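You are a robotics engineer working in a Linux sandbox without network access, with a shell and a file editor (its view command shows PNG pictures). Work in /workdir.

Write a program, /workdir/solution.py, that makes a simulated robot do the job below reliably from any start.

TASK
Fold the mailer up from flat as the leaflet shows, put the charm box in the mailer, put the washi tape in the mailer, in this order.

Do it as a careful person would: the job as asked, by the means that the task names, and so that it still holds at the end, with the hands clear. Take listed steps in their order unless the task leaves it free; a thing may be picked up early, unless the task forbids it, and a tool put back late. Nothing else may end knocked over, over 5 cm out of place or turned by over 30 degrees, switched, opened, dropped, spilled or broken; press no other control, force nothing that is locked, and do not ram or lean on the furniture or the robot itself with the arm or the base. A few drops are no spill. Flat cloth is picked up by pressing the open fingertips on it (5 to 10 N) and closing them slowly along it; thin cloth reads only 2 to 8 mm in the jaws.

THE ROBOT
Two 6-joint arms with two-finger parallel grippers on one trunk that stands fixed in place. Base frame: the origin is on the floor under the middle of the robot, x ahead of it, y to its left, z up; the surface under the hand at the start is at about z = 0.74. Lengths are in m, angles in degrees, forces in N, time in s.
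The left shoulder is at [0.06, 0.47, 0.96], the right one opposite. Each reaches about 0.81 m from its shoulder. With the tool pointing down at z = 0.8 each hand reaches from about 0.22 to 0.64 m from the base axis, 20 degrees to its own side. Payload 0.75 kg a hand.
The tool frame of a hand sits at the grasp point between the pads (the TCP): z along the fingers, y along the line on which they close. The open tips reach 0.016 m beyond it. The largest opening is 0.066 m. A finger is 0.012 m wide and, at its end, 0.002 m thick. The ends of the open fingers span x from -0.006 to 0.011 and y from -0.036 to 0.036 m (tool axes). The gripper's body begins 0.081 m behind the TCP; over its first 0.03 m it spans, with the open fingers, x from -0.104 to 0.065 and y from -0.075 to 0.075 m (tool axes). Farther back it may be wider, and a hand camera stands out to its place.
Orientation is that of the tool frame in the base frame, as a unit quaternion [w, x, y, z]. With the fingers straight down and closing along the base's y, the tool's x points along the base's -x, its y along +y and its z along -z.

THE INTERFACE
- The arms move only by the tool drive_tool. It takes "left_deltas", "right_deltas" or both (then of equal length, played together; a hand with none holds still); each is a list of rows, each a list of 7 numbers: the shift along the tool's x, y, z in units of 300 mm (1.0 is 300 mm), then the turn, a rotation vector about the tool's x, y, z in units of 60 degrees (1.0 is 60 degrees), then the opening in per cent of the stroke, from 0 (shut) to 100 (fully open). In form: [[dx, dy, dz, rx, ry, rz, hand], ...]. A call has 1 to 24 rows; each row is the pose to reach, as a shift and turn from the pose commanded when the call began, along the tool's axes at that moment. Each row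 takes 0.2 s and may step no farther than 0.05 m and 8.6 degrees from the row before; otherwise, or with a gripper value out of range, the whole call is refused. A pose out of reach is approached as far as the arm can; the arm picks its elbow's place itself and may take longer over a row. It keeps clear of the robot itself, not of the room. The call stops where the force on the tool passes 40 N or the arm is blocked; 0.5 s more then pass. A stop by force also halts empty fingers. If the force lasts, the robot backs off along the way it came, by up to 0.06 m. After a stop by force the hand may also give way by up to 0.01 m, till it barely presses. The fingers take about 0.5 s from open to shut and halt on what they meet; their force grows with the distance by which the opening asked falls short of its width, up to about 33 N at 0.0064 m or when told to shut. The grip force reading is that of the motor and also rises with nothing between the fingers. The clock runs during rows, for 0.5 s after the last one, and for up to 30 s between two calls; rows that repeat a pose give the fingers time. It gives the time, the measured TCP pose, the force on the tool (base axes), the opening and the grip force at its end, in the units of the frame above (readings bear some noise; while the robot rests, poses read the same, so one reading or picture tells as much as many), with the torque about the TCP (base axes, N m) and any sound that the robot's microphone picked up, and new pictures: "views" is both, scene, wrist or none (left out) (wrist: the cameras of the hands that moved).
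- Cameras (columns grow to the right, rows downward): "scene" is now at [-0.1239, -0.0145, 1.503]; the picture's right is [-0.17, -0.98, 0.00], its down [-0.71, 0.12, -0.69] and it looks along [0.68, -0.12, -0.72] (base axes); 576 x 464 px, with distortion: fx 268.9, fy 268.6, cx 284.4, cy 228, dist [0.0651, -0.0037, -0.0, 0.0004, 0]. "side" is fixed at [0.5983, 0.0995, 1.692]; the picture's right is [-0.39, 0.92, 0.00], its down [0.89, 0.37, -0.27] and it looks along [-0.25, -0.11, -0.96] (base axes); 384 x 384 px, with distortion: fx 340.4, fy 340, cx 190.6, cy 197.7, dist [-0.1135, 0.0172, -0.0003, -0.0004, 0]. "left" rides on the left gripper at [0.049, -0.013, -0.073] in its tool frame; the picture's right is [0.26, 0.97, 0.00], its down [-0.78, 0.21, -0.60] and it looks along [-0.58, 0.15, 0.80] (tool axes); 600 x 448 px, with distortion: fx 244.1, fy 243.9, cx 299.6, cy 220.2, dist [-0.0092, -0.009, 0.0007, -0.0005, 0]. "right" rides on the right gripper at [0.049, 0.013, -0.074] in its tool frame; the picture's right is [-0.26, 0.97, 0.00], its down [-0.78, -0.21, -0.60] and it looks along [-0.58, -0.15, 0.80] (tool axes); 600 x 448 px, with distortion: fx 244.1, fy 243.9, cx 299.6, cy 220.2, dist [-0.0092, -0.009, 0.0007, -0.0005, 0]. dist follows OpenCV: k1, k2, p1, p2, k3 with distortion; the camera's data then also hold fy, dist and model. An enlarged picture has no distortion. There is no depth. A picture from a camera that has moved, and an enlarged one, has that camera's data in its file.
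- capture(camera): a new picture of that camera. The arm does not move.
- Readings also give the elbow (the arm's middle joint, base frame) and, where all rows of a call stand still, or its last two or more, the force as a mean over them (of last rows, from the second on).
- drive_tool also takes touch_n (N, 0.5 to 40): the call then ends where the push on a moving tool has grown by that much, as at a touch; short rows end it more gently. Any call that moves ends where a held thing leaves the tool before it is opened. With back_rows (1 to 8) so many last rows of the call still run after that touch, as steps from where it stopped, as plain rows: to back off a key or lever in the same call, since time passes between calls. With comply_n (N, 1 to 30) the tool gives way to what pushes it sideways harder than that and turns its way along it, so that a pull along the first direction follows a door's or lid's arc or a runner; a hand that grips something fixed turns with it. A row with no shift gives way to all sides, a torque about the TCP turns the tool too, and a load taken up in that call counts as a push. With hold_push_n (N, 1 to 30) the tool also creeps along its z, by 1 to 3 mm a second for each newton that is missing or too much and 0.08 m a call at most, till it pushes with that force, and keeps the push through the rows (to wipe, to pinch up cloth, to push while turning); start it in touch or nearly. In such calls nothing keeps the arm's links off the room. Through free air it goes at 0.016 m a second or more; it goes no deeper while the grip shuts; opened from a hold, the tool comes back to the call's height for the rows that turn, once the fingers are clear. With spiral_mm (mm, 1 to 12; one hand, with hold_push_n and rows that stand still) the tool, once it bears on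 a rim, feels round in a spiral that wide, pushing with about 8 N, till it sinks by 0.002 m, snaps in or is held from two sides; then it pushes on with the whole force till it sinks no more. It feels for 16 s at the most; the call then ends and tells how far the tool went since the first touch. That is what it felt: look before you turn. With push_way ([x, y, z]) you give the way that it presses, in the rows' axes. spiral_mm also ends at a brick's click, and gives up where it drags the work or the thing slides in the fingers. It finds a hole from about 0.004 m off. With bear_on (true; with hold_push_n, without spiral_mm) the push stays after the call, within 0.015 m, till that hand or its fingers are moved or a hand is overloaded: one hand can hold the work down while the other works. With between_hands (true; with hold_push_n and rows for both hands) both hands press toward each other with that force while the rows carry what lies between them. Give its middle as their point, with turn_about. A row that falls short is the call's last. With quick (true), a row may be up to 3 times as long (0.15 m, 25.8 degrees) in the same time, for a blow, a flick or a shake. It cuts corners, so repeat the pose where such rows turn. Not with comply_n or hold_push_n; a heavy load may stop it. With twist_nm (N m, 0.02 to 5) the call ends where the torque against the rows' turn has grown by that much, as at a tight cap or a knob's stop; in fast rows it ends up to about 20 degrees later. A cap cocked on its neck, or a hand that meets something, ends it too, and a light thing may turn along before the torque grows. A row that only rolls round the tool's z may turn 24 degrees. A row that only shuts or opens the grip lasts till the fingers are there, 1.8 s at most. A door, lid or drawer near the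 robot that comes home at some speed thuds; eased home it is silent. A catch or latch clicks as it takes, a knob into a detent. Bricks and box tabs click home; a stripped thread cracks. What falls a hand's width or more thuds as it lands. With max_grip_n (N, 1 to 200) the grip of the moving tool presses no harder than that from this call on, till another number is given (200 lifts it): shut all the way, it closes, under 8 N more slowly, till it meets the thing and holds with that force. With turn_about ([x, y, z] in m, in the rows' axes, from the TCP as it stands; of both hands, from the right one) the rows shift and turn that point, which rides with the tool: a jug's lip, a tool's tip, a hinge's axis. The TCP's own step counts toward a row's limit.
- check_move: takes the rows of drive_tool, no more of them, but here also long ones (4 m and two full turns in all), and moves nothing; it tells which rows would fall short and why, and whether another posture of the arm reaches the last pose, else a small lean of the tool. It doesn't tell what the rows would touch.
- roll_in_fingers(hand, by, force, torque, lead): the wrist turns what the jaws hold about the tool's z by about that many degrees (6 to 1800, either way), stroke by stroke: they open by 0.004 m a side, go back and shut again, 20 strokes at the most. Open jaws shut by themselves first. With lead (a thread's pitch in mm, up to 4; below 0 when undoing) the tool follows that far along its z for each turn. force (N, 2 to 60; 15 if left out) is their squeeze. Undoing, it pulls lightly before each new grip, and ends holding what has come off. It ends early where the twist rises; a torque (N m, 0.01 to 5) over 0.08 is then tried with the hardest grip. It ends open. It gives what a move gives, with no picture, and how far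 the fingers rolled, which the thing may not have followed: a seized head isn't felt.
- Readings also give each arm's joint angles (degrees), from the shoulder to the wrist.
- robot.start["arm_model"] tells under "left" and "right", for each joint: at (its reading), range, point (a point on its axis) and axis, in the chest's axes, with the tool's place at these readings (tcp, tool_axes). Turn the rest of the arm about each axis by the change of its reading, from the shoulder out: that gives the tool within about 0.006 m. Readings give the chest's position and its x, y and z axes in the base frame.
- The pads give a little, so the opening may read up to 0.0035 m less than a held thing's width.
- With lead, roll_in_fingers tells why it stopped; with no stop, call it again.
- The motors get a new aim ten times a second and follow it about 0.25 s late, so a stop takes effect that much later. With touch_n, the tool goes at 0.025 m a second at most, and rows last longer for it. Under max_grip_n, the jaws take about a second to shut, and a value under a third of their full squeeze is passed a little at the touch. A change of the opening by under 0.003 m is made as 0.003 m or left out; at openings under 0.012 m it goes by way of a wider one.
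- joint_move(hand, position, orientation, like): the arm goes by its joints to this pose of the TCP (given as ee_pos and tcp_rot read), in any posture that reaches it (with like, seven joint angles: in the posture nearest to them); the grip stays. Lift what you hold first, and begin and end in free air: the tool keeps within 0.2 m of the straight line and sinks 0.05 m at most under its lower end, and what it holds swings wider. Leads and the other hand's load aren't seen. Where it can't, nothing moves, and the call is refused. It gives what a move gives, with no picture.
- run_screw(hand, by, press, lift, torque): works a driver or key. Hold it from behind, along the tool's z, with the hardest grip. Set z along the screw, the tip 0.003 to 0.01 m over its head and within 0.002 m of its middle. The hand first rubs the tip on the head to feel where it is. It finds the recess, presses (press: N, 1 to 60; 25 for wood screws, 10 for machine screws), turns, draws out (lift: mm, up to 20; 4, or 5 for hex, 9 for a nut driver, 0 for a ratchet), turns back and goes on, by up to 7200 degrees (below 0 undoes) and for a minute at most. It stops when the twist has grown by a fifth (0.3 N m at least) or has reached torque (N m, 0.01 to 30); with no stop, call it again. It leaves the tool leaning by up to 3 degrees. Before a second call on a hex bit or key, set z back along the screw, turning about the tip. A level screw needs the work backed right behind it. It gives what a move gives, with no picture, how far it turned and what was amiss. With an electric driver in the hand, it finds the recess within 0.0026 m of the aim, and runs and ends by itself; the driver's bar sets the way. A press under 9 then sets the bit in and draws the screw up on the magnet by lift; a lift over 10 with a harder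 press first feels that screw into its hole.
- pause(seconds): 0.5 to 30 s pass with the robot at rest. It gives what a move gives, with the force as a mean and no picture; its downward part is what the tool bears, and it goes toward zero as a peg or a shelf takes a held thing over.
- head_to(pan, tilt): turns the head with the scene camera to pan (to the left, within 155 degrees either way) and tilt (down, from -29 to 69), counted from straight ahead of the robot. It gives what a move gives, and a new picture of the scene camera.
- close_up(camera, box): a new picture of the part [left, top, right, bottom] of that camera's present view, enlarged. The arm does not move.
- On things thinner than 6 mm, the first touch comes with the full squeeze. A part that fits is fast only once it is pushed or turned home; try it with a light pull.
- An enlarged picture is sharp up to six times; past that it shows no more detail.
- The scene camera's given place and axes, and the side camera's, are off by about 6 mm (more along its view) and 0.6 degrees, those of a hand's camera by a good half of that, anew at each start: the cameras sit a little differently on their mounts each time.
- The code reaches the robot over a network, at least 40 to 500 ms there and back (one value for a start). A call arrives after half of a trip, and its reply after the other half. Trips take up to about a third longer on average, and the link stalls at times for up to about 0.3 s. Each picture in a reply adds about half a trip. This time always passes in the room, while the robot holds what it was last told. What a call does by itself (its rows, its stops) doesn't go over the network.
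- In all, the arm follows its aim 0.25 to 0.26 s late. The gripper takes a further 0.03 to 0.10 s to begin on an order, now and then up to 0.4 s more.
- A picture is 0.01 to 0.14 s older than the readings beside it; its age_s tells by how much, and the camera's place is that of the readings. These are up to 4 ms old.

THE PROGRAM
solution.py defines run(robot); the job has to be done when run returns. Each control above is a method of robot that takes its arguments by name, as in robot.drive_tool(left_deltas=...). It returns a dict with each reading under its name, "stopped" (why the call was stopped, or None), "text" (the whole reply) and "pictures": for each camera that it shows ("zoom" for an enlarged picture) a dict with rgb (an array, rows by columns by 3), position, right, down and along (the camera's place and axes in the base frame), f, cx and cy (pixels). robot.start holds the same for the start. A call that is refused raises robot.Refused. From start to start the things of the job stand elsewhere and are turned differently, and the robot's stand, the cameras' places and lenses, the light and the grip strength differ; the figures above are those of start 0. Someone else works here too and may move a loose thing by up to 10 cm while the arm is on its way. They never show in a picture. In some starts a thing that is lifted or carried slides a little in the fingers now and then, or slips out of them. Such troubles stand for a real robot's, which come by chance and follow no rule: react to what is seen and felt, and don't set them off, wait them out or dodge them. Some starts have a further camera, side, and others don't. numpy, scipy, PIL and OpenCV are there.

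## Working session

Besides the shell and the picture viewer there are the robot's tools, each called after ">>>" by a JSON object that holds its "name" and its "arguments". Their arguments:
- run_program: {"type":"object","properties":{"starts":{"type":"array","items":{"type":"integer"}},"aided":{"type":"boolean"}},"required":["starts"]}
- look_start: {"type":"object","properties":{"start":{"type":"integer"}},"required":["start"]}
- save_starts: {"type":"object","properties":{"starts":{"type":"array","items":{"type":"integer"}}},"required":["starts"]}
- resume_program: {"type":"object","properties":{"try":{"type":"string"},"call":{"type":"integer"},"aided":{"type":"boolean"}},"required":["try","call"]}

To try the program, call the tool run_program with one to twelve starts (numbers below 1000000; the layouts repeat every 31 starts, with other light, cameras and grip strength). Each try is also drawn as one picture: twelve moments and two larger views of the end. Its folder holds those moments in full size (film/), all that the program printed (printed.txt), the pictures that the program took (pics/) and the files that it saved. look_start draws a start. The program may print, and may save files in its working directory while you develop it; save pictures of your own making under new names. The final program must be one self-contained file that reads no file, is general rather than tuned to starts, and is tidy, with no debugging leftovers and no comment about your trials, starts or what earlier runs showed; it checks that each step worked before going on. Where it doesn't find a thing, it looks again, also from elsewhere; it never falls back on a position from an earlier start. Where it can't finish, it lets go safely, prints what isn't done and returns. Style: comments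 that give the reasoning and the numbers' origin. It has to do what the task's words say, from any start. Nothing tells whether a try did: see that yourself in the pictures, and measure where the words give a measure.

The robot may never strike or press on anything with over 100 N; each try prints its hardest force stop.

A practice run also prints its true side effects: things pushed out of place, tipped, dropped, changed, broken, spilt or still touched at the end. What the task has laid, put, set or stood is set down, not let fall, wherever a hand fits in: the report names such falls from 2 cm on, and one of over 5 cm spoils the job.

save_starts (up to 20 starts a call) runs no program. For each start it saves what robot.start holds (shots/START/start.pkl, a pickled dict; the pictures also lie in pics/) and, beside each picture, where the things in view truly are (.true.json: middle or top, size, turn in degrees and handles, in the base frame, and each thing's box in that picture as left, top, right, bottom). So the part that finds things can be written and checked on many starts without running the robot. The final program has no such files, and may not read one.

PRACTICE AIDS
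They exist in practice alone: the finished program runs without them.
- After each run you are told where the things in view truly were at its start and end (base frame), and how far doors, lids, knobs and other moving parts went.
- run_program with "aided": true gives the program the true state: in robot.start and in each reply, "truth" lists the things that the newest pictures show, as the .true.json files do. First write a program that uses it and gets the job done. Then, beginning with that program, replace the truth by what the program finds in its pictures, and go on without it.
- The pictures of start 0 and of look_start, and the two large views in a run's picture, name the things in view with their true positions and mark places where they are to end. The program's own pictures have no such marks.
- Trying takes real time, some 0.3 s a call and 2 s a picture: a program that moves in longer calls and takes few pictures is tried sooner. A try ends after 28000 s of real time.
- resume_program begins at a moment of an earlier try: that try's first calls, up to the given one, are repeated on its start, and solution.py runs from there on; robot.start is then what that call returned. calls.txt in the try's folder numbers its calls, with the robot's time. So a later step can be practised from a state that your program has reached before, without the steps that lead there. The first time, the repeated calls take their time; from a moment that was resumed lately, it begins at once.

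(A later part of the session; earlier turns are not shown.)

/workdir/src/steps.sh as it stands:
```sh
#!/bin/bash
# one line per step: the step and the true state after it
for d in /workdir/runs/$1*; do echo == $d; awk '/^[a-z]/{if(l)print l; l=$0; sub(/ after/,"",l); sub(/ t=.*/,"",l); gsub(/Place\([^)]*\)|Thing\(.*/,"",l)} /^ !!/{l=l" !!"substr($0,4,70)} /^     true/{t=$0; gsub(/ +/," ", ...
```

```bash
cd /workdir/src; for s in 1 7; do echo == $s; grep -v "conf\|LOOK\|est \|true " /workdir/runs/055_start$s/log.txt | awk '/^  #/{n=substr($1,2)+0} {if(n>=30)print}' | cut -c1-150 | head -48; done; tail -30 /workdir/solution.py
```

```text
== 1
  #30 t=65 2r L(-173 247 16) e(-2 -1 -2) g47.3/9.5 F5  0 0 | 0 0 0 nan | 0 0 0 0 rim 0/0 @393,80,-33 
  #31 t=66 4r L(-175 247 1) e(-3 -1 -4) g47.3/9.5 F2  0 0 | 0 0 0 nan | 0 0 0 0 rim 0/0 @393,80,-33 
  #32 t=68 4r L(-177 247 1) e(-5 -1 -5) g61.2/0.1 F4  0 0 | 0 0 0 nan | 0 0 0 0 rim 0/0 @393,80,-33 
  #33 t=70 7r L(-171 249 119) e(0 1 -1) g61.2/0.0 F4  0 0 | 0 0 0 nan | 0 0 0 0 rim 0/0 @393,80,-33 
  #34 t=72 7r L(-83 146 268) e(1 -4 -2) g64.3/0.1 F3 R(193 -271 279) e(2 -4 9) g66.0/0.1 F1  0 0 | 0 0 0 nan | 0 0 0 0 rim 0/0 @393,80,-33 
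  #37 t=78 20r L(-62 186 137) e(1 -4 -3) g64.3/0.1 F2 R(65 -191 141) e(3 -1 1) g66.0/0.1 F3  0 0 | 0 0 0 0 | 0 0 0 0 rim 0/0 @393,80,-33 
drag [Place(x=0.397, y=0.012, yaw=6), 0] after #38 t=77.9
  #39 t=81 7r L(0 148 98) e(0 -2 -2) g0.0/24.9 F5 R(2 -151 102) e(2 -1 2) g0.0/25.6 F5  0 0 | 0 0 0 0 | 0 0 0 0 rim 0/0 @393,80,-33 
  #41 t=82 3r L(0 145 16) e(0 -5 -4) g0.0/25.0 F3 R(1 -152 23) e(1 -2 3) g0.0/26.3 F2  0 0 | 0 0 0 0 | 0 0 0 0 rim 0/0 @393,80,-33 
  #42 t=84 2r L(-1 145 5) e(-1 -5 1) g0.0/24.8 F15 R(2 -154 7) e(2 -4 3) g0.0/26.0 F9  0 0 | 0 0 0 0 | -0 -0 0 0 rim 0/0 @393,80,-33 
  #43 t=85 2r L(0 145 5) e(0 -5 1) g0.0/25.0 F18 R(2 -153 6) e(2 -3 2) g0.0/25.8 F12  0 0 | 0 0 0 0 | -0 -0 0 0 rim 0/0 @393,80,-33 
  #44 t=89 15r L(-48 62 5) e(3 2 1) g0.0/25.0 F7 R(135 -166 6) e(-11 -1 2) g0.0/25.9 F10  0 0 | 0 0 0 0 | -0 -0 0 0 rim 0/0 @398,23,-0 
  #45 t=90 5r L(-49 65 99) e(1 -2 -1) g0.0/25.0 F4 R(142 -169 104) e(2 -3 4) g0.0/25.5 F3  nan 0 | 0 0 0 0 | 0 -0 0 0 rim 0/0 @397,23,0 
  #46 t=93 7r L(-2 198 137) e(-2 -2 -3) g66.0/0.0 F4 R(-3 -203 143) e(-3 -3 3) g66.0/0.0 F5  nan 0 | 0 0 0 0 | 0 -0 0 0 rim 0/0 @397,23,0 
drag [Place(x=0.397, y=0.012, yaw=6), 1] after #47 t=92.7
  #48 t=96 6r L(-1 148 96) e(-1 -2 -4) g0.0/25.8 F4 R(0 -154 101) e(0 -4 1) g0.0/23.6 F2  0 0 | 0 0 0 0 | 0 -0 0 0 rim 0/0 @397,23,0 
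  #50 t=97 3r L(-2 148 15) e(-2 -2 -5) g0.0/25.2 F2 R(-0 -152 23) e(-0 -2 3) g0.0/24.3 F3  0 0 | 0 0 0 0 | 0 -0 0 0 rim 0/0 @397,23,0 
  #51 t=98 2r L(-2 147 5) e(-2 -3 1) g0.0/26.1 F14 R(-0 -152 7) e(-0 -2 3) g0.0/23.6 F2  0 0 | 0 0 0 0 | -0 -0 0 0 rim 0/0 @397,22,0 
  #52 t=100 2r L(-1 146 5) e(-1 -4 1) g0.0/25.3 F19 R(0 -152 6) e(0 -2 2) g0.0/24.5 F9  0 0 | 0 0 0 0 | -0 -0 1 0 rim 1/0 @398,21,0 
  #53 t=101 4r L(-8 140 5) e(5 4 1) g0.0/25.9 F6 R(20 -158 6) e(-11 2 2) g0.0/23.7 F13  nan 0 | 0 0 0 0 | -0 -0 1 0 rim 1/0 @404,16,5 
  #54 t=103 5r L(-10 139 99) e(-0 -1 -1) g0.0/25.6 F3 R(23 -161 104) e(0 -3 4) g0.0/23.6 F3  nan 0 | 0 0 0 0 | 0 -0 1 0 rim 1/0 @402,16,6 
  #55 t=105 7r L(-2 198 139) e(-2 -2 -1) g66.0/0.1 F5 R(-1 -202 144) e(-1 -2 4) g66.0/0.1 F7  nan 0 | 0 0 0 0 | 0 -0 1 0 rim 1/0 @402,16,6 
  #57 t=111 17r L(91 157 114) e(-2 -3 -3) g33.0/0.1 F6 R(94 -54 114) e(1 -4 4) g0.0/26.0 F7  0 0 | 0 0 0 0 | 0 -0 1 0 rim 1/0 @402,16,6 
  #59 t=114 11r L(89 159 7) e(-4 -1 -0) g33.0/0.1 F14 R(93 -55 4) e(0 -5 1) g0.0/24.9 F17  -0 0 | 0 0 0 0 | 0 0 1 0 rim 1/0 @402,16,6 
  #60 t=116 5r L(93 152 7) e(0 0 -0) g33.7/2.3 F18 R(93 -55 4) e(0 -5 1) g0.0/24.9 F17  0 0 | 0 0 0 0 | 0 0 1 0 rim 1/0 @402,16,6 
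  #61 t=117 1r L(94 152 7) e(1 -0 0) g34.0/3.7 F20 R(93 -55 4) e(0 -5 1) g0.0/25.4 F19  0 0 | 0 0 0 0 | 0 0 1 0 rim 1/0 @402,16,6 
  #62 t=118 1r L(94 151 8) e(1 -1 0) g34.3/5.0 F18 R(93 -55 4) e(0 -5 1) g0.0/25.5 F20  0 0 | 0 0 0 0 | 0 0 1 0 rim 1/0 @402,16,6 
push 8.12
  #63 t=122 12r L(84 116 46) e(-9 -26 5) g33.0/0.2 F3 R(94 -55 3) e(1 -5 0) g0.0/25.3 F18  0 0 | 3 0 0 0 | 0 0 1 0 rim 1/0 @404,16,5 
  #64 t=124 9r L(91 159 125) e(-2 -3 -3) g33.0/0.0 F3 R(94 -55 3) e(1 -5 0) g0.0/25.7 F18  0 0 | 3 0 0 0 | 0 0 1 0 rim 1/0 @404,16,5 
  #65 t=126 8r R(93 -53 123) e(0 -3 3) g0.0/26.1 F3  -0 0 | 3 0 0 0 | 0 0 1 0 rim 1/0 @404,18,5 
  #66 t=131 18r L(-1 199 138) e(-1 -1 -2) g66.0/0.1 F6 R(-1 -203 144) e(-1 -3 4) g66.0/0.0 F6  nan 0 | 3 0 0 0 | 0 0 1 0 rim 1/0 @404,18,5 
RESULT (1, 1)  nan 0 | 3 0 0 0 | 0 0 1 0
  #68 t=136 16r L(92 47 106) e(-1 -3 -4) g0.0/25.7 F7 R(92 -163 121) e(-1 -2 4) g34.0/0.1 F7  -0 0 | 3 0 nan 0 | 0 0 1 0 rim 1/0 @404,18,5 
  #70 t=140 11r L(92 46 3) e(-1 -4 0) g0.0/25.2 F23 R(93 -165 11) e(0 -5 4) g34.0/0.1 F3  0 0 | 3 0 nan 0 | 0 0 1 0 rim 1/0 @405,17,5 
  #71 t=141 5r L(92 46 3) e(-1 -4 0) g0.0/25.5 F24 R(90 -152 8) e(-3 -0 1) g34.7/1.9 F9  0 0 | 3 0 nan 0 | 0 0 1 0 rim 1/0 @405,17,5 
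  #72 t=142 1r L(92 46 3) e(-1 -4 0) g0.0/25.7 F22 R(91 -152 9) e(-2 1 1) g35.0/2.9 F10  0 0 | 3 0 nan 0 | 0 0 1 0 rim 1/0 @406,17,5 
  #73 t=143 1r L(93 46 3) e(-0 -4 0) g0.0/25.2 F22 R(92 -151 10) e(-1 1 2) g35.4/4.3 F9  0 0 | 3 1 nan 0 | 0 0 1 0 rim 1/0 @406,17,5 
  #74 t=144 1r L(92 46 3) e(-1 -4 0) g0.0/25.2 F23 R(92 -151 10) e(-1 1 2) g35.4/4.6 F14  0 0 | 3 1 nan 0 | 0 0 1 0 rim 1/0 @406,17,5 
push 9.58
  #75 t=147 12r L(93 46 3) e(-0 -4 -0) g0.0/25.4 F23 R(80 -110 54) e(-13 32 14) g34.0/0.1 F4  0 0 | 3 0 nan 0 | 0 0 1 0 rim 1/0 @407,16,6 
  #76 t=150 9r L(93 46 3) e(-0 -4 -0) g0.0/25.9 F23 R(93 -165 131) e(-0 -3 4) g34.0/0.1 F4  0 0 | 3 0 0 nan | 0 0 1 0 rim 1/0 @407,16,6 
  #77 t=152 8r L(91 47 117) e(-2 -3 -3) g0.0/25.5 F3  0 0 | 3 0 0 nan | 0 0 1 0 rim 1/0 @408,15,6 
  #78 t=157 18r L(0 197 139) e(0 -3 -1) g66.0/0.1 F6 R(-0 -204 143) e(-0 -4 3) g66.0/0.1 F7  nan 0 | 3 0 0 0 | 0 0 1 0 rim 1/0 @408,15,6 
RESULT (1, -1)  nan 0 | 3 0 0 0 | 0 0 1 0
drag [Place(x=0.457, y=0, yaw=-6), 0] after #79 t=156.6
  #80 t=160 6r L(0 148 96) e(0 -2 -4) g0.0/26.4 F6 R(1 -153 102) e(1 -3 2) g0.0/25.8 F6  nan 0 | 3 0 0 0 | 0 0 1 0 rim 1/0 @408,15,6 
  #82 t=162 3r L(-2 147 16) e(-2 -3 -4) g0.0/25.7 F3 R(-0 -153 22) e(-0 -3 2) g0.0/25.9 F2  nan 0 | 3 0 0 0 | 0 0 1 0 rim 1/0 @408,15,6 
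== 7
  #30 t=59 3r L(48 373 15) e(-2 -1 -3) g47.2/10.4 F6  nan nan | 0 0 0 0 | 0 0 0 0 rim 0/0 @391,27,-6 
  #31 t=61 4r L(47 374 2) e(-3 -1 -3) g47.2/9.5 F5  nan nan | 0 0 0 0 | 0 0 0 0 rim 0/0 @391,27,-6 
  #32 t=62 4r L(45 372 2) e(-6 -2 -4) g60.7/0.0 F3  nan nan | 0 0 0 0 | 0 0 0 0 rim 0/0 @391,27,-6 
  #33 t=64 7r L(51 374 119) e(1 -1 -1) g61.2/0.0 F3  nan nan | 0 0 0 0 | 0 0 0 0 rim 0/0 @391,27,-6 
  #34 t=67 12r L(-9 223 269) e(1 -2 -1) g64.2/0.1 F3 R(45 -277 277) e(1 -5 7) g66.0/0.1 F2  nan 0 | 0 0 0 0 | 0 0 0 0 rim 0/0 @391,27,-6 
  #37 t=72 18r L(-1 198 137) e(-1 -2 -3) g64.2/0.3 F3 R(-2 -203 140) e(-2 -3 -0) g66.0/0.0 F2  nan 0 | 0 0 0 0 | 0 0 0 0 rim 0/0 @391,27,-6 
drag [Place(x=0.397, y=0.012, yaw=6), 0] after #38 t=71.8
  #39 t=74 6r L(-1 149 97) e(-1 -1 -3) g0.0/26.0 F6 R(-1 -152 100) e(-1 -2 0) g0.0/26.2 F6  0 0 | 0 0 0 0 | 0 0 0 0 rim 0/0 @391,27,-6 
  #41 t=76 3r L(-3 150 17) e(-3 -0 -3) g0.0/25.8 F1 R(-4 -151 20) e(-4 -1 0) g0.0/26.1 F2  0 0 | 0 0 0 0 | 0 0 0 0 rim 0/0 @391,27,-6 
  #42 t=76 2r L(-3 149 6) e(-3 -1 2) g0.0/25.9 F21 R(-5 -152 6) e(-5 -2 2) g0.0/25.2 F12  0 0 | 0 0 0 0 | -0 -0 0 0 rim 0/0 @391,26,-6 
  #43 t=78 2r L(-2 149 6) e(-2 -1 2) g0.0/25.5 F25 R(-4 -151 6) e(-4 -1 2) g0.0/26.0 F11  0 0 | 0 0 0 0 | -0 -0 1 0 rim 1/0 @391,26,-6 
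  #44 t=79 6r L(-17 136 6) e(5 5 2) g0.0/25.8 F6 R(41 -156 6) e(-11 3 2) g0.0/26.1 F13  nan 0 | 0 0 0 0 | -0 -0 1 0 rim 1/0 @406,17,4 
  #45 t=81 5r L(-20 133 99) e(-1 -2 -1) g0.0/25.5 F3 R(42 -161 104) e(-3 -2 4) g0.0/25.7 F4  nan 0 | 0 0 0 0 | 0 -0 1 0 rim 1/0 @404,16,5 
  #46 t=83 7r L(-1 198 138) e(-1 -2 -2) g65.7/0.1 F6 R(-3 -202 142) e(-3 -2 2) g66.0/0.0 F6  nan 0 | 0 0 0 0 | 0 -0 1 0 rim 1/0 @404,16,5 
  #48 t=88 17r L(91 158 114) e(-2 -2 -4) g35.7/0.1 F6 R(92 -54 112) e(-1 -4 2) g0.0/26.0 F9  0 0 | 0 0 0 0 | 0 -0 1 0 rim 1/0 @404,16,5 
  #50 t=91 11r L(90 159 9) e(-3 -1 2) g35.6/0.1 F16 R(92 -54 3) e(-1 -4 0) g0.0/25.4 F19  0 0 | 0 0 0 0 | 0 0 1 0 rim 1/0 @404,16,5 
  #51 t=92 5r L(94 152 9) e(1 -0 2) g33.1/1.0 F18 R(92 -54 3) e(-1 -4 0) g0.0/25.6 F20  0 0 | 0 0 0 0 | 0 0 1 0 rim 1/0 @404,16,5 
  #52 t=93 1r L(95 150 9) e(2 -2 2) g33.7/2.6 F18 R(92 -54 3) e(-1 -4 0) g0.0/25.9 F21  0 0 | 0 0 0 0 | 0 0 1 0 rim 1/0 @404,16,5 
  #53 t=94 1r L(97 149 9) e(4 -3 2) g34.2/4.5 F16 R(92 -55 4) e(-1 -5 1) g0.0/26.3 F22  0 0 | 0 0 0 0 | 0 0 1 0 rim 1/0 @405,16,5 
  #54 t=95 1r L(97 149 9) e(4 -3 2) g34.1/4.0 F18 R(92 -55 4) e(-1 -5 1) g0.0/25.3 F22  0 0 | -0 0 0 0 | 0 0 1 0 rim 1/0 @405,16,5 
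push 9.4
  #55 t=98 12r L(81 112 47) e(-12 -30 6) g32.8/0.1 F4 R(93 -55 4) e(-0 -5 1) g0.0/25.7 F21  0 0 | 4 0 0 0 | 0 0 1 0 rim 1/0 @406,16,4 
  #56 t=100 9r L(92 161 124) e(-1 -1 -3) g32.8/0.2 F3 R(93 -55 4) e(0 -5 1) g0.0/25.4 F19  0 0 | 4 0 0 0 | 0 0 1 0 rim 1/0 @406,16,4 
  #57 t=102 8r R(92 -52 120) e(-1 -2 0) g0.0/26.0 F4  -0 0 | 4 0 0 0 | 0 0 1 0 rim 1/0 @406,19,4 
  #58 t=107 18r L(-0 198 138) e(-0 -2 -2) g63.9/0.1 F5 R(-1 -204 143) e(-1 -4 3) g66.0/0.1 F6  nan 0 | 4 0 0 0 | 0 0 1 0 rim 1/0 @406,19,4 
RESULT (1, 1)  nan 0 | 4 0 0 0 | 0 0 1 0
  #60 t=112 16r L(92 50 106) e(-1 -0 -4) g0.0/24.2 F7 R(89 -163 119) e(-4 -3 2) g35.6/0.3 F8  -0 0 | 4 0 nan 0 | 0 0 1 0 rim 1/0 @406,19,4 
  #62 t=114 11r L(93 47 4) e(-0 -3 1) g0.0/24.5 F23 R(92 -164 10) e(-1 -4 2) g35.6/0.1 F2  -0 0 | 4 0 nan 0 | 0 0 1 0 rim 1/0 @408,17,4 
  #63 t=117 5r L(93 47 4) e(0 -3 1) g0.0/24.3 F23 R(91 -154 8) e(-2 -2 1) g33.8/1.6 F10  0 0 | 4 0 nan 0 | 0 0 1 0 rim 1/0 @408,17,4 
  #64 t=117 1r L(93 47 4) e(0 -3 1) g0.0/24.4 F24 R(91 -154 8) e(-2 -2 1) g34.4/3.9 F11  0 0 | 4 0 nan 0 | 0 0 1 0 rim 1/0 @408,17,4 
  #65 t=118 1r L(93 47 4) e(0 -3 1) g0.0/24.3 F23 R(92 -154 8) e(-1 -2 1) g34.5/5.0 F11  0 0 | 4 0 nan 0 | 0 0 1 0 rim 1/0 @408,16,4 
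push 7.94
  #66 t=121 12r L(94 48 4) e(1 -2 1) g0.0/24.4 F22 R(95 -129 60) e(2 14 19) g33.4/0.4 F8  0 0 | 4 55 nan 0 | 0 0 1 0 rim 1/0 @409,16,5 
  #67 t=124 8r L(94 48 4) e(1 -2 1) g0.0/24.5 F25 R(91 -167 128) e(-2 -5 1) g33.1/0.1 F3  0 0 | 4 24 0 nan | 0 0 1 0 rim 1/0 @409,16,5 
  #68 t=126 8r L(91 48 115) e(-2 -2 -5) g0.0/24.5 F4  -0 0 | 4 24 nan 0 | 0 0 1 0 rim 1/0 @410,15,5 
  #69 t=130 18r L(0 198 140) e(0 -2 -0) g65.7/0.1 F6 R(-1 -203 142) e(-1 -3 2) g66.0/0.0 F7  nan 0 | 4 24 0 0 | 0 0 1 0 rim 1/0 @410,15,5 
RESULT (1, -1)  nan 0 | 4 24 0 0 | 0 0 1 0
drag [Place(x=0.457, y=0, yaw=-6), 0] after #70 t=130.0
  #71 t=133 6r L(-2 150 95) e(-2 -0 -5) g0.0/23.8 F5 R(-2 -153 101) e(-2 -3 1) g0.0/24.0 F6  nan 0 | 4 24 0 0 | 0 0 1 0 rim 1/0 @410,15,5 
  #73 t=134 3r L(-3 150 16) e(-3 -0 -4) g0.0/23.5 F2 R(-2 -150 22) e(-2 -0 2) g0.0/23.6 F2  nan 0 | 4 24 0 0 | 0 0 1 0 rim 1/0 @410,15,5 
  #74 t=135 2r L(-3 149 6) e(-3 -1 2) g0.0/23.2 F16 R(-3 -151 6) e(-3 -1 2) g0.0/23.6 F4  nan 0 | 4 24 0 0 | -0 -0 1 0 rim 1/0 @411,13,5 
  #75 t=136 2r L(-2 148 6) e(-2 -2 2) g0.0/23.5 F21 R(-3 -150 6) e(-3 -0 2) g0.0/23.7 F9  nan 0 | 4 24 0 0 | -0 -0 1 0 rim 1/0 @411,13,5 
  #76 t=139 9r L(82 124 6) e(-5 -4 2) g0.0/23.5 F22 R(22 -168 5) e(-3 -2 1) g0.0/24.1 F14  nan 0 | 4 24 0 0 | -0 -0 1 1 rim 1/1 @466,-3,-6 
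  #77 t=140 5r L(78 127 97) e(-1 -3 -3) g0.0/23.7 F3 R(20 -168 100) e(-3 -3 0) g0.0/23.9 F3  nan 0 | 4 24 0 0 | 0 -0 1 1 rim 1/1 @466,-1,-6 
  #78 t=142 7r L(-2 197 136) e(-2 -3 -4) g65.8/0.0 F7 R(-3 -202 142) e(-3 -2 2) g66.0/0.0 F6  nan 0 | 4 24 0 0 | 0 -0 1 1 rim 1/1 @466,-1,-6 
  #80 t=147 17r L(-92 158 116) e(1 -2 -1) g34.2/0.1 F6 R(-92 -51 112) e(1 -1 2) g0.0/23.2 F5  0 0 | 4 24 0 0 | 0 -0 1 1 rim 1/1 @466,-1,-6 
  #82 t=150 11r L(-95 160 9) e(-2 -0 2) g34.3/0.1 F16 R(-94 -51 4) e(-1 -1 1) g0.0/23.5 F23  0 -0 | 4 24 0 0 | -0 0 1 1 rim 1/1 @466,-1,-6 
  #83 t=152 5r L(-91 154 9) e(2 1 2) g34.7/1.0 F22 R(-93 -50 4) e(-0 0 1) g0.0/23.1 F21  0 -0 | 4 24 0 0 | -0 0 1 1 rim 1/1 @467,1,-6 
    def against(push): return self.held(pull=(0, hand * push / 2))
    self.begin(hand, aim(0, 0.008), spot, lean)
    push = 4.5
    arm = self.work([aim(0, 0.008, down=down), aim(0, down=down), aim(0, push=push, down=down)], [self.held(), self.held(), against(push)], step=0.005)
    while arm.grip_force < grip - 0.5 and push < 9:
        push += min(2, 0.9 * (grip - arm.grip_force))
        self.work([aim(0, push=push, down=down)], [against(push)])
    say('push',push)
    pushes = [push * (min(1, 1.25 - angle / angles[-1]) if taper else 1) for angle in angles]
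    A=[aim(angle, push=push) for angle, push in zip(angles, pushes)]; B=[*map(against, pushes)]
    for i in range(0,len(A),split): self.work(A[i:i+split],B[i:i+split],step=0.012)
    top = angles[-1]
    self.work([aim(0.75 * top, 0.009), aim(0.6 * top, 0.02), aim(0.6 * top, 0.025, 0.04), aim(0, 0.01, HOVER + 0.02)], [self.held()])
    self.end()
def ear_edge(side,end=1): return lambda angle: about_cross_crease((0.093, EAR_CREASE + EAR_LENGTH, CARD / 2), EAR_CREASE, angle) * [side, 1, 1]
def side_edge(angle): return (0, *side_wall_point(angle, 1.8 * angle, INNER))
def goto(job,side):
    for i in range(3):
        if job.eyes.mailer.place.distance(STATIONS[side])>0.018: job.folder.drag(STATIONS[side],i); job.eyes.look()
def result(tag): say('RESULT',tag,re.sub(' +',' ',fstr(true_folds(TAP.truth))))
def experiment(job):
    job.eyes.calibrate(); job.make_room(); job.eyes.look()
    for side in (1,-1):
        goto(job,side)
        for end in (1,-1):
            lift(job,end,ear_edge(side),(0, 2, 4, 6, 9, 12, 15, 18, 21, 24, 28, 32),(0.093*side,0.05),35,5.5,taper=False,split=99)
            job.eyes.look([{('ear',side,end):20}]); result((side,end))
    for end in (1,-1):
        lift(job,end,side_edge,(0, 0.7, 1.4, 2, 3, 4, 5.5, 7, 9, 11, 13, 16, 19, 22, 25, 28),(0,0.045),14,4.5,taper=False,split=99)
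        job.eyes.look([{('side',end):20}]); result(('side',end))
```

```bash
cd /workdir/src; ./steps.sh 050 | cut -c1-130
```

```text
== /workdir/runs/050_start0
make_room [] #16
carry [
carry [ -> 0 0 | 0 0 0 0 | 0 0 0 0
drag [, 0] #51 -> nan 0 | 0 0 0 0 | -0 -0 0 0
lift_ear [1, 0] #60 -> nan 0 | 4 0 0 0 | 0 0 0 0
lift_ear [1, 1] #73 -> nan 0 | 22 0 0 0 | 0 0 0 0
crank_wall [1, 0] #85 -> 23 nan | 22 0 0 0 | 0 0 0 0
flatten_ear [1, 0] #95 -> 22 nan | 10 0 0 0 | 0 0 0 0
fold_wall [1, 0] #102 -> 78 nan | -16 -18 0 1 | 0 0 1 0
crank_wall [1, 1] #110 -> 31 nan | 20 -2 0 1 | 0 0 0 0
flatten_ear [1, 1] #120 -> 31 nan | 10 -2 0 1 | 0 0 0 0
fold_wall [1, 1] #127 -> 81 nan | -31 -31 0 1 | 0 1 1 0
fold_wall [1, 2] #135 !! fold_wall: Blocked stopped in row 13 (right hand): the force on the t
withdraw [] #139 -> 86 nan | -35 -35 0 1 | -0 -0 1 0
drag [, 0] #142 !! drag: Blocked stopped in row 3 (left hand): the force on the tool pas
withdraw [] #148 -> 85 nan | -35 -35 0 1 | -0 -0 1 1
drag [, 1] #151 -> 85 nan | -35 -35 0 1 | -0 -0 1 1
lift_ear [-1, 0] #160 -> 84 nan | -35 -35 18 1 | -0 0 1 1
crank_wall [-1, 0] #172 -> 84 nan | -35 -35 22 1 | -0 0 1 1
flatten_ear [-1, 0] #182 -> 84 nan | -35 -35 9 1 | -0 0 1 0
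fold_wall [-1, 0] #189 -> nan 73 | -35 -35 5 -1 | -0 0 0 0 -> nan 73 | -35 -35 5 -1 | -0 0 0 0 -> 84 nan | -35 -35 5 -1 | -0 0 0 0
tuck_ear [1, 1, 0] #203 -> nan 73 | 92 -35 6 -1 | 0 0 0 0 -> nan 73 | 92 -35 6 -1 | 0 0 0 0 -> 85 nan | 92 -35 6 -1 | 0 0 0 0 -> n
tuck_ear [-1, 1, 0] #220 -> nan 70 | 91 -35 91 -1 | 0 0 0 0 -> 85 nan | 91 -35 91 -1 | 0 0 0 0
tuck_ear [1, -1, 0] #233 -> 85 nan | 91 91 91 -1 | 0 0 0 0
tuck_ear [-1, -1, 0] #244 -> 85 nan | 91 91 91 94 | 0 0 0 0
lift_side_wall [1, 0] #255 -> nan 70 | 91 91 91 94 | 6 0 14 0
lift_side_wall [1, 1] #266 -> nan 70 | 91 91 91 94 | 14 0 20 0
roll_side_wall [1, 0] #278 -> 84 nan | 91 90 87 93 | 51 0 75 0
drag [, 0] #289 !! drag: Moved the mailer has been moved
withdraw [] #291 -> 84 nan | 91 90 87 93 | 51 0 74 0
drag [, 1] #294 -> nan 73 | 91 90 75 93 | 42 -0 74 1 -> 84 nan | 91 90 75 93 | 42 -0 74 1
roll_side_wall [1, 1] #305 -> nan 74 | 91 90 91 93 | 51 0 74 1
drag [, 2] #316 -> nan 73 | 91 90 86 93 | 45 0 74 1 -> 84 nan | 91 90 86 93 | 45 0 74 1
roll_side_wall [1, 2] #327 -> nan 74 | 91 90 91 93 | 51 0 74 1
drag [, 3] #338 -> nan 73 | 90 90 85 93 | 45 0 74 1 -> 84 nan | 90 90 85 93 | 45 0 74 1
roll_side_wall [1, 3] #349 -> 84 74 | 90 90 91 93 | 51 -0 74 0
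drag [, 4] #360 -> nan 73 | 90 90 86 92 | 47 -0 74 1
roll_side_wall [1, 4] #369 -> 84 74 | 90 89 91 92 | 51 0 74 1
withdraw [] #380
== /workdir/runs/050_start2
make_room [] #16 -> nan 0 | 0 0 0 0 | 0 0 0 0
drag [, 0] #25 -> nan 0 | 0 0 0 0 | -0 -0 0 0
lift_ear [1, 0] #34 -> nan 0 | 5 0 0 0 | 0 0 0 0
lift_ear [1, 1] #46 -> nan 0 | 23 0 0 0 | 0 0 0 0
crank_wall [1, 0] #58 -> 23 nan | 23 0 0 0 | 0 0 0 0
flatten_ear [1, 0] #68 -> 18 nan | 10 0 0 0 | 0 0 0 0
fold_wall [1, 0] #75 -> 79 nan | -23 -23 0 1 | 0 0 1 0
fold_wall [1, 1] #83 -> 88 nan | -38 -38 0 1 | 0 0 1 0
drag [, 0] #91 -> 88 nan | -38 -38 0 1 | 0 -0 1 0
lift_ear [-1, 0] #100 -> 88 nan | -38 -38 4 1 | -0 0 1 0
lift_ear [-1, 1] #112 -> 88 nan | -38 -38 23 1 | 0 0 1 0
crank_wall [-1, 0] #124 !! crank_wall: Blocked stopped in row 3 (left hand): the force on the to
withdraw [] #128 -> 88 nan | -38 -38 23 1 | -0 0 1 0
crank_wall [-1, 1] #131 -> 88 nan | -38 -38 23 1 | 0 0 1 0
flatten_ear [-1, 0] #141 -> 88 nan | -38 -38 10 1 | 0 0 1 0
fold_wall [-1, 0] #148 -> nan 82 | -38 -38 -34 -34 | 0 0 1 0
fold_wall [-1, 1] #156 -> nan 89 | -38 -38 -39 -39 | 0 0 1 0
drag [, 0] #164 -> nan 89 | -38 -38 -39 -39 | -0 -0 1 1
tuck_ear [1, 1, 0] #173 -> nan 89 | 92 -38 -39 -39 | 0 0 1 1
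tuck_ear [-1, 1, 0] #184 -> nan 87 | 92 -38 91 -39 | 0 0 1 1
tuck_ear [1, -1, 0] #195 -> nan 87 | 92 92 91 -39 | 0 0 1 1
tuck_ear [-1, -1, 0] #206 -> nan 87 | 92 92 91 92 | 0 -0 0 1
lift_side_wall [1, 0] #217 -> nan 87 | 92 92 91 92 | 0 0 10 1 -> nan 87 | 92 92 91 92 | 0 0 10 1
lift_side_wall [1, 1] #231 -> nan 87 | 92 92 91 92 | 17 0 15 1
roll_side_wall [1, 0] #243 -> nan 87 | 90 92 90 92 | 89 0 172 0
seat_tabs [1, 0] #254 -> nan 87 | 90 92 90 92 | 89 -0 172 0
seat_tabs [1, 1] #262 -> nan 87 | 90 92 90 92 | 89 0 171 0
seat_tabs [1, 2] #273 -> nan 87 | 90 92 90 91 | 89 0 171 0
seat_tabs [1, 3] #284 -> nan 87 | 90 92 90 91 | 89 0 170 0
seat_tabs [1, 4] #295 -> nan 87 | 90 92 90 91 | 89 -0 169 0
withdraw [] #306
== /workdir/runs/050_start3
make_room [] #16
carry [ -> nan 0 | 0 0 0 0 | 0 0 0 0
drag [, 0] #38 -> nan 0 | 0 0 0 0 | -0 -0 1 0
lift_ear [1, 0] #47 -> nan 0 | 15 0 0 0 | 0 0 1 0
crank_wall [1, 0] #59 -> 23 nan | 22 0 0 0 | 0 0 1 0
flatten_ear [1, 0] #69 -> 19 nan | 9 0 0 0 | 0 0 1 0
fold_wall [1, 0] #76 -> 77 nan | -17 -18 0 1 | 0 0 1 0
fold_wall [1, 1] #84 -> 87 nan | -37 -37 0 1 | 0 1 1 0
drag [, 0] #92 -> 86 nan | -37 -37 0 1 | 0 -0 1 0
lift_ear [-1, 0] #101 -> 86 nan | -37 -37 17 1 | 0 0 1 0
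crank_wall [-1, 0] #112 !! crank_wall: Blocked stopped in row 3 (left hand): the force on the to
withdraw [] #116 -> 86 nan | -37 -37 17 1 | 0 0 1 0
crank_wall [-1, 1] #119 -> 86 nan | -37 -37 23 1 | 0 0 1 0
flatten_ear [-1, 0] #129 -> 86 nan | -37 -37 9 1 | 0 0 1 0
fold_wall [-1, 0] #136 -> nan 83 | -37 -37 -36 -36 | -0 0 1 0
fold_wall [-1, 1] #144 -> nan 90 | -37 -37 -40 -40 | -0 0 1 0
drag [, 0] #152 -> nan 90 | -37 -37 -40 -40 | -0 0 1 0
tuck_ear [1, 1, 0] #161 -> nan 90 | 95 -37 -40 -40 | 0 0 1 0
tuck_ear [-1, 1, 0] #172 -> nan 88 | 95 -37 93 -40 | 0 0 1 0
tuck_ear [1, -1, 0] #183 -> nan 88 | 95 91 93 -40 | 0 0 1 0
tuck_ear [-1, -1, 0] #194 -> nan 87 | 95 91 93 91 | 0 0 1 0
lift_side_wall [1, 0] #205 -> nan 87 | 95 91 93 91 | 0 0 2 0
lift_side_wall [1, 1] #216 -> nan 87 | 94 91 93 91 | 19 0 8 0
roll_side_wall [1, 0] #228 -> 87 87 | 90 90 90 90 | 10 90 nan 180 -> 87 87 | 90 90 90 90 | 90 14 180 nan -> 87 87 | 90 90 90 90 | 
withdraw [] #245
== /workdir/runs/050_start7
make_room [] #16
carry [ -> nan 0 | 0 0 0 0 | 0 0 0 0
drag [, 0] #38 -> nan 0 | 0 0 0 0 | -0 0 1 1
lift_ear [1, 0] #47 -> nan 0 | 4 0 0 0 | 0 0 1 1
lift_ear [1, 1] #59 -> nan 0 | 23 0 0 0 | 0 0 1 1
crank_wall [1, 0] #71 -> 24 nan | 23 0 0 0 | 0 0 1 1
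flatten_ear [1, 0] #81 -> 19 nan | 10 0 0 0 | 0 0 1 1
fold_wall [1, 0] #88 -> 77 nan | -13 -17 0 1 | 0 0 1 0
crank_wall [1, 1] #96 -> 77 nan | -11 -17 0 1 | 0 0 1 0
crank_wall [1, 2] #105 -> 77 nan | -11 -17 0 1 | -0 0 1 0
crank_wall [1, 3] #114 -> 77 nan | -11 -17 0 1 | 0 0 1 0
crank_wall [1, 4] #123 -> 77 nan | -11 -17 0 1 | 0 0 1 0
lift_ear [1, 2] #132 -> 64 0 | -7 -12 1 nan | 0 -0 0 0 -> 64 0 | -7 -12 1 1 | 0 -0 0 0
drag [, 1] #146 -> 68 nan | -7 -12 1 1 | 0 -0 1 1
withdraw [] #155
```

```bash
cd /workdir/src; grep -v "conf\|est " /workdir/runs/050_start0/log.txt | awk '/^  #/{n=substr($1,2)+0} {if(n>=103&&n<=109||n>=128&&n<=140||n>=183&&n<=196)print}' | cut -c1-175; echo; grep -v "conf\|est " /workdir/runs/050_start3/log.txt | awk '/^  #/{n=substr($1,2)+0} {if(n>=77&&n<=91||n>=137&&n<=150)print}' | cut -c1-175
```

```text
  #103 t=196 17r L(116 38 113) e(-3 -2 -2) g45.0/0.0 F12 R(-12 -53 113) e(3 -3 3) g0.0/25.6 F5   22    0 |  10    0  nan    0 |   0    0    0    0 
  #105 t=199 11r L(117 39 11) e(-2 -1 -3) g45.0/0.1 F4 R(-12 -52 4) e(3 -2 1) g0.0/25.5 F17   20    0 |  10    0    0    0 |   0    0    0    0 
  #106 t=204 21r L(2 44 29) e(7 4 5) g45.8/3.0 F25 R(-14 -50 4) e(1 -0 1) g0.0/26.1 F18  148    0 | -30  -29    0    1 |   0    0    1    0 
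  #107 t=207 12r L(65 37 109) e(-4 -3 -4) g45.0/0.1 F4 R(-14 -50 4) e(1 -0 1) g0.0/26.1 F18   78    0 | -16  -18    0    1 |   0    0    1    0 
  #108 t=209 8r R(-16 -50 124) e(-1 -0 4) g0.0/25.3 F3   78    0 | -16  -18    0    1 |   0    0    1    0 
  #109 t=213 18r L(-1 197 139) e(-1 -3 -1) g0.0/25.0 F5 R(-2 -204 143) e(-2 -4 3) g0.0/26.2 F4   78  nan | -16  -18    0    1 |   0    0    1    0 
 LOOK #110 (400.8 25.6 6.7) wrong 0.004 cpu 0.7 err(0.8 -3.1 -0.3)
     true   78  nan | -16  -18    0    1 |   0    0    1    0
crank_wall [1, 1] after #110 t=213.2
  #128 t=260 17r L(118 40 112) e(-1 -0 -3) g45.0/0.1 F13 R(-11 -53 113) e(4 -3 3) g0.0/25.3 F6   31    1 |  10   -2  nan    1 |   0    0    0    0 
  #130 t=264 11r L(119 37 14) e(-0 -3 -0) g45.0/0.0 F5 R(-12 -52 4) e(3 -2 1) g0.0/25.7 F20   24    1 |  10   -2    0    1 |   0    0    0    0 
  #131 t=269 22r L(0 44 25) e(5 4 1) g46.2/4.2 F24 R(-14 -49 4) e(1 1 1) g0.0/25.6 F20  151    1 | -41  -41    0    1 |   0    1    1    0 
  #132 t=272 13r L(67 37 110) e(-2 -3 -4) g45.0/0.1 F2 R(-15 -49 4) e(0 1 1) g0.0/26.2 F16   81    1 | -31  -31    0    1 |   0    1    1    0 
  #133 t=274 8r R(-15 -49 124) e(0 1 4) g0.0/26.2 F4   81    1 | -31  -31    0    1 |   0    1    1    0 
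  #134 t=278 18r L(-1 196 138) e(-1 -4 -2) g0.0/24.8 F6 R(-1 -202 144) e(-1 -2 4) g0.0/25.9 F7   81  nan | -31  -31    0    1 |   0    1    1    0 
 LOOK #135 (399.8 28.6 7.5) wrong 0.004 cpu 0.7 err(0.8 -2.0 0.1)
     true   81  nan | -31  -31    0    1 |   0    1    1    0
fold_wall [1, 2] after #135 t=278.3
  #136 t=283 16r L(66 38 106) e(-2 -2 -4) g45.0/0.1 F7 R(-13 -53 113) e(2 -3 3) g0.0/25.6 F6   81    1 | -31  -31    0    1 |   0    1    1    0 
  #138 t=286 11r L(66 39 42) e(-1 -1 -4) g45.0/0.0 F2 R(-12 -52 3) e(3 -2 0) g0.0/25.8 F16   81    1 | -31  -31    0    1 |   0    1    1    0 
 !! fold_wall: Blocked stopped in row 13 (right hand): the force on the tool passed its limit at 40 N (the readings are from after the stop); the commanded pose is now the mea
withdraw [] after #139 t=289.6
 LOOK #142 (365.6 20.6 15.5) wrong 0.003 cpu 1.7 err(0.6 -2.4 -0.1)
     true   86  nan | -35  -35    0    1 |  -0   -0    1    0
drag [Place(x=0.457, y=0, yaw=-6), 0] after #142 t=296.3
 !! drag: Blocked stopped in row 3 (left hand): the force on the tool passed its limit at 40 N (the readings are from after the stop); the commanded pose is now the measured o
withdraw [] after #148 t=305.1
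 LOOK #151 (375.6 16.2 14.5) wrong 0.003 cpu 1.4 err(0.2 -2.6 -0.3)
     true   85  nan | -35  -35    0    1 |  -0   -0    1    1
drag [Place(x=0.457, y=0, yaw=-6), 1] after #151 t=308.8
 LOOK #160 (458.6 -8.0 -5.0) wrong 0.004 cpu 0.1 err(-0.3 -1.9 -0.2)
     true   85  nan | -35  -35    0    1 |  -0   -0    1    1
lift_ear [-1, 0] after #160 t=322.1
 LOOK #172 (461.0 -6.0 -5.2) wrong 0.004 cpu 0.4 err(0.6 -3.0 -0.1)
     true   84  nan | -35  -35   18    1 |  -0    0    1    1
crank_wall [-1, 0] after #172 t=347.1
 LOOK #182 (462.6 -4.4 -5.2) wrong 0.005 cpu 0.5 err(0.2 -2.4 -0.1)
     true   84  nan | -35  -35   22    1 |  -0    0    1    1
flatten_ear [-1, 0] after #182 t=372.6
 LOOK #189 (464.6 -1.4 -5.2) wrong 0.004 cpu 0.5 err(0.2 -2.4 -0.1)
     true   84  nan | -35  -35    9    1 |  -0    0    1    0
fold_wall [-1, 0] after #189 t=389.9
 LOOK #197 (471.6 -1.4 -7.6) wrong 0.025 cpu 0.8 err(0.6 -2.8 -0.2)
     true  nan   73 | -35  -35    5   -1 |  -0    0    0    0
 LOOK #199 (471.6 -1.0 -7.6) wrong 0.027 cpu 1.6 err(0.6 -2.4 -0.2)
     true  nan   73 | -35  -35    5   -1 |  -0    0    0    0
 LOOK #201 (471.2 -1.4 -7.6) wrong 0.027 cpu 1.6 err(0.2 -2.8 -0.2)
     true   84  nan | -35  -35    5   -1 |  -0    0    0    0
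 LOOK #203 (471.2 -1.0 -7.6) wrong 0.027 cpu 1.7 err(0.2 -2.4 -0.2)
     true  nan   73 | -35  -35    5   -1 |  -0    0    0    0
tuck_ear [1, 1, 0] after #203 t=420.6
 LOOK #214 (467.8 -1.0 -6.4) wrong 0.030 cpu 0.4 err(-0.2 -2.4 -0.0)
     true  nan   73 |  92  -35    6   -1 |   0    0    0    0
 LOOK #216 (467.8 -0.6 -6.4) wrong 0.028 cpu 1.6 err(-0.2 -2.0 -0.0)
     true  nan   73 |  92  -35    6   -1 |   0    0    0    0
 LOOK #218 (467.8 -0.6 -6.4) wrong 0.028 cpu 1.6 err(-0.2 -1.9 -0.0)
     true   85  nan |  92  -35    6   -1 |   0    0    0    0
 LOOK #220 (468.2 -0.6 -6.4) wrong 0.028 cpu 1.7 err(0.2 -2.0 -0.0)
     true  nan   73 |  92  -35    6   -1 |   0    0    0    0
tuck_ear [-1, 1, 0] after #220 t=457.7
 LOOK #231 (465.8 -0.8 -5.3) wrong 0.029 cpu 0.4 err(0.5 -1.8 -0.3)
     true  nan   70 |  91  -35   91   -1 |   0    0    0    0
 LOOK #233 (465.6 -1.2 -5.3) wrong 0.008 cpu 1.8 err(0.2 -2.2 -0.3)
     true   85  nan |  91  -35   91   -1 |   0    0    0    0
tuck_ear [1, -1, 0] after #233 t=488.9
 LOOK #244 (465.0 -1.6 -5.5) wrong 0.007 cpu 0.4 err(0.1 -2.6 -0.2)
     true   85  nan |  91   91   91   -1 |   0    0    0    0
tuck_ear [-1, -1, 0] after #244 t=518.6
 LOOK #255 (464.0 -1.6 -5.9) wrong 0.006 cpu 0.4 err(0.0 -2.0 -0.1)
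     true   85  nan |  91   91   91   94 |   0    0    0    0
lift_side_wall [1, 0] after #255 t=551.7
 LOOK #266 (464.6 -1.6 -6.1) wrong 0.007 cpu 0.4 err(0.6 -2.2 -0.3)
     true  nan   70 |  91   91   91   94 |   6    0   14    0
lift_side_wall [1, 1] after #266 t=576.6
 LOOK #278 (464.2 -1.2 -5.9) wrong 0.006 cpu 0.5 err(0.2 -2.5 -0.1)
     true  nan   70 |  91   91   91   94 |  14    0   20    0
roll_side_wall [1, 0] after #278 t=602.5
 LOOK #289 (458.8 -26.6 -5.1) wrong 0.015 cpu 0.7 err(2.1 -2.6 -0.6)
     true   84  nan |  91   90   87   93 |  51    0   75    0
drag [Place(x=0.457, y=0, yaw=-6), 0] after #289 t=630.6
 !! drag: Moved the mailer has been moved
withdraw [] after #291 t=633.3
 LOOK #294 (451.4 -40.2 -3.5) wrong 0.012 cpu 0.2 err(2.3 -3.0 -0.9)
     true   84  nan |  91   90   87   93 |  51    0   74    0
drag [Place(x=0.457, y=0, yaw=-6), 1] after #294 t=636.9
 LOOK #303 (455.4 2.4 -2.3) wrong 0.057 cpu 0.2 err(2.5 3.4 -0.7)
     true  nan   73 |  91   90   75   93 |  42   -0   74    1
 LOOK #305 (454.4 -1.4 -2.1) wrong 0.009 cpu 1.9 err(1.5 -0.4 -0.5)
     true   84  nan |  91   90   75   93 |  42   -0   74    1
roll_side_wall [1, 1] after #305 t=649.5
 LOOK #316 (462.8 38.2 -0.4) wrong 0.017 cpu 0.6 err(1.9 -2.5 -0.4)
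     true  nan   74 |  91   90   91   93 |  51    0   74    1
drag [Place(x=0.457, y=0, yaw=-6), 2] after #316 t=678.9
 LOOK #325 (463.0 7.4 -7.5) wrong 0.028 cpu 0.1 err(2.2 -0.2 -0.9)
     true  nan   73 |  91   90   86   93 |  45    0   74    1
 LOOK #327 (461.4 6.2 -7.1) wrong 0.010 cpu 1.4 err(0.7 -1.5 -0.5)
     true   84  nan |  91   90   86   93 |  45    0   74    1
roll_side_wall [1, 2] after #327 t=691.6
 LOOK #338 (469.8 35.8 -5.5) wrong 0.009 cpu 0.5 err(0.7 -2.9 -0.2)
     true  nan   74 |  91   90   91   93 |  51    0   74    1
drag [Place(x=0.457, y=0, yaw=-6), 3] after #338 t=719.8
 LOOK #347 (463.8 8.4 -8.6) wrong 0.021 cpu 0.1 err(1.3 -1.0 -0.4)
     true  nan   73 |  90   90   85   93 |  45    0   74    1
 LOOK #349 (463.8 7.4 -8.6) wrong 0.009 cpu 1.5 err(1.5 -2.0 -0.4)
     true   84  nan |  90   90   85   93 |  45    0   74    1
roll_side_wall [1, 3] after #349 t=732.7
 LOOK #360 (475.0 44.0 -7.4) wrong 0.013 cpu 0.6 err(1.0 -2.8 -0.5)
     true   84   74 |  90   90   91   93 |  51   -0   74    0
drag [Place(x=0.457, y=0, yaw=-6), 4] after #360 t=761.0
 LOOK #369 (463.0 11.0 -8.5) wrong 0.020 cpu 0.1 err(1.0 -1.9 -0.5)
     true  nan   73 |  90   90   86   92 |  47   -0   74    1
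roll_side_wall [1, 4] after #369 t=773.0
 LOOK #380 (475.6 48.0 -5.6) wrong 0.008 cpu 0.5 err(1.0 -3.0 -0.1)
     true   84   74 |  90   89   91   92 |  51    0   74    1
withdraw [] after #380 t=800.5
END #382 t=806.6

  #77 t=146 17r L(117 38 111) e(-2 -2 -4) g45.2/0.2 F12 R(-13 -51 113) e(2 -1 3) g0.0/21.8 F5   19    0 |   9    0  nan    0 |   0    0    1    0 
  #79 t=149 11r L(118 40 9) e(-1 0 -6) g45.6/0.4 F11 R(-13 -52 3) e(2 -2 0) g0.0/21.7 F18   15    0 |   9    0    0    0 |   0    0    1    0 
  #80 t=154 21r L(5 43 28) e(11 3 4) g46.2/2.6 F26 R(-14 -50 3) e(1 -0 0) g0.0/21.9 F21  148    0 | -30  -30    0    1 |   0    0    1    0 
  #81 t=157 12r L(69 37 108) e(-1 -3 -6) g45.2/0.1 F3 R(-14 -50 3) e(1 -0 0) g0.0/22.0 F18   78    0 | -17  -18    0    1 |   0    0    1    0 
  #82 t=159 8r R(-12 -49 124) e(3 1 4) g0.0/21.6 F4   77    0 | -17  -18    0    1 |   0    0    1    0 
  #83 t=164 18r L(0 199 136) e(0 -1 -4) g0.0/20.4 F6 R(-0 -202 143) e(-0 -2 3) g0.0/21.9 F6   77  nan | -17  -18    0    1 |   0    0    1    0 
 LOOK #84 (408.4 8.2 5.8) wrong 0.004 cpu 0.6 err(11.5 2.2 0.6)
     true   77  nan | -17  -18    0    1 |   0    0    1    0
fold_wall [1, 1] after #84 t=163.5
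  #85 t=168 16r L(70 38 105) e(-0 -2 -5) g44.9/0.1 F8 R(-11 -51 115) e(4 -1 5) g0.0/21.9 F4   77    0 | -17  -18    0    1 |   0    0    1    0 
  #87 t=171 11r L(69 37 37) e(-1 -3 -7) g44.9/0.1 F2 R(-11 -49 3) e(4 1 0) g0.0/21.7 F19   77    0 | -17  -18    0    1 |   0    0    1    0 
  #88 t=174 15r L(-0 44 21) e(5 4 -3) g46.2/4.2 F25 R(-11 -49 3) e(4 1 0) g0.0/22.4 F16  161    0 | -76  -76    0    1 |   0    1    1    0 
  #89 t=178 13r L(68 38 107) e(-1 -2 -7) g44.9/0.1 F3 R(-11 -49 3) e(4 1 0) g0.0/21.8 F18   87    0 | -37  -37    0    1 |   0    1    1    0 
  #90 t=180 8r R(-14 -47 121) e(1 3 1) g0.0/22.2 F3   87    0 | -37  -37    0    1 |   0    1    1    0 
  #91 t=184 18r L(-1 199 136) e(-1 -1 -4) g0.0/21.7 F5 R(-1 -202 143) e(-1 -2 3) g0.0/21.7 F6   87  nan | -37  -37    0    1 |   0    1    1    0 
 LOOK #92 (407.0 8.8 6.4) wrong 0.005 cpu 0.6 err(11.5 2.3 0.4)
     true   87  nan | -37  -37    0    1 |   0    1    1    0
drag [Place(x=0.457, y=0, yaw=-6), 0] after #92 t=184.1
```

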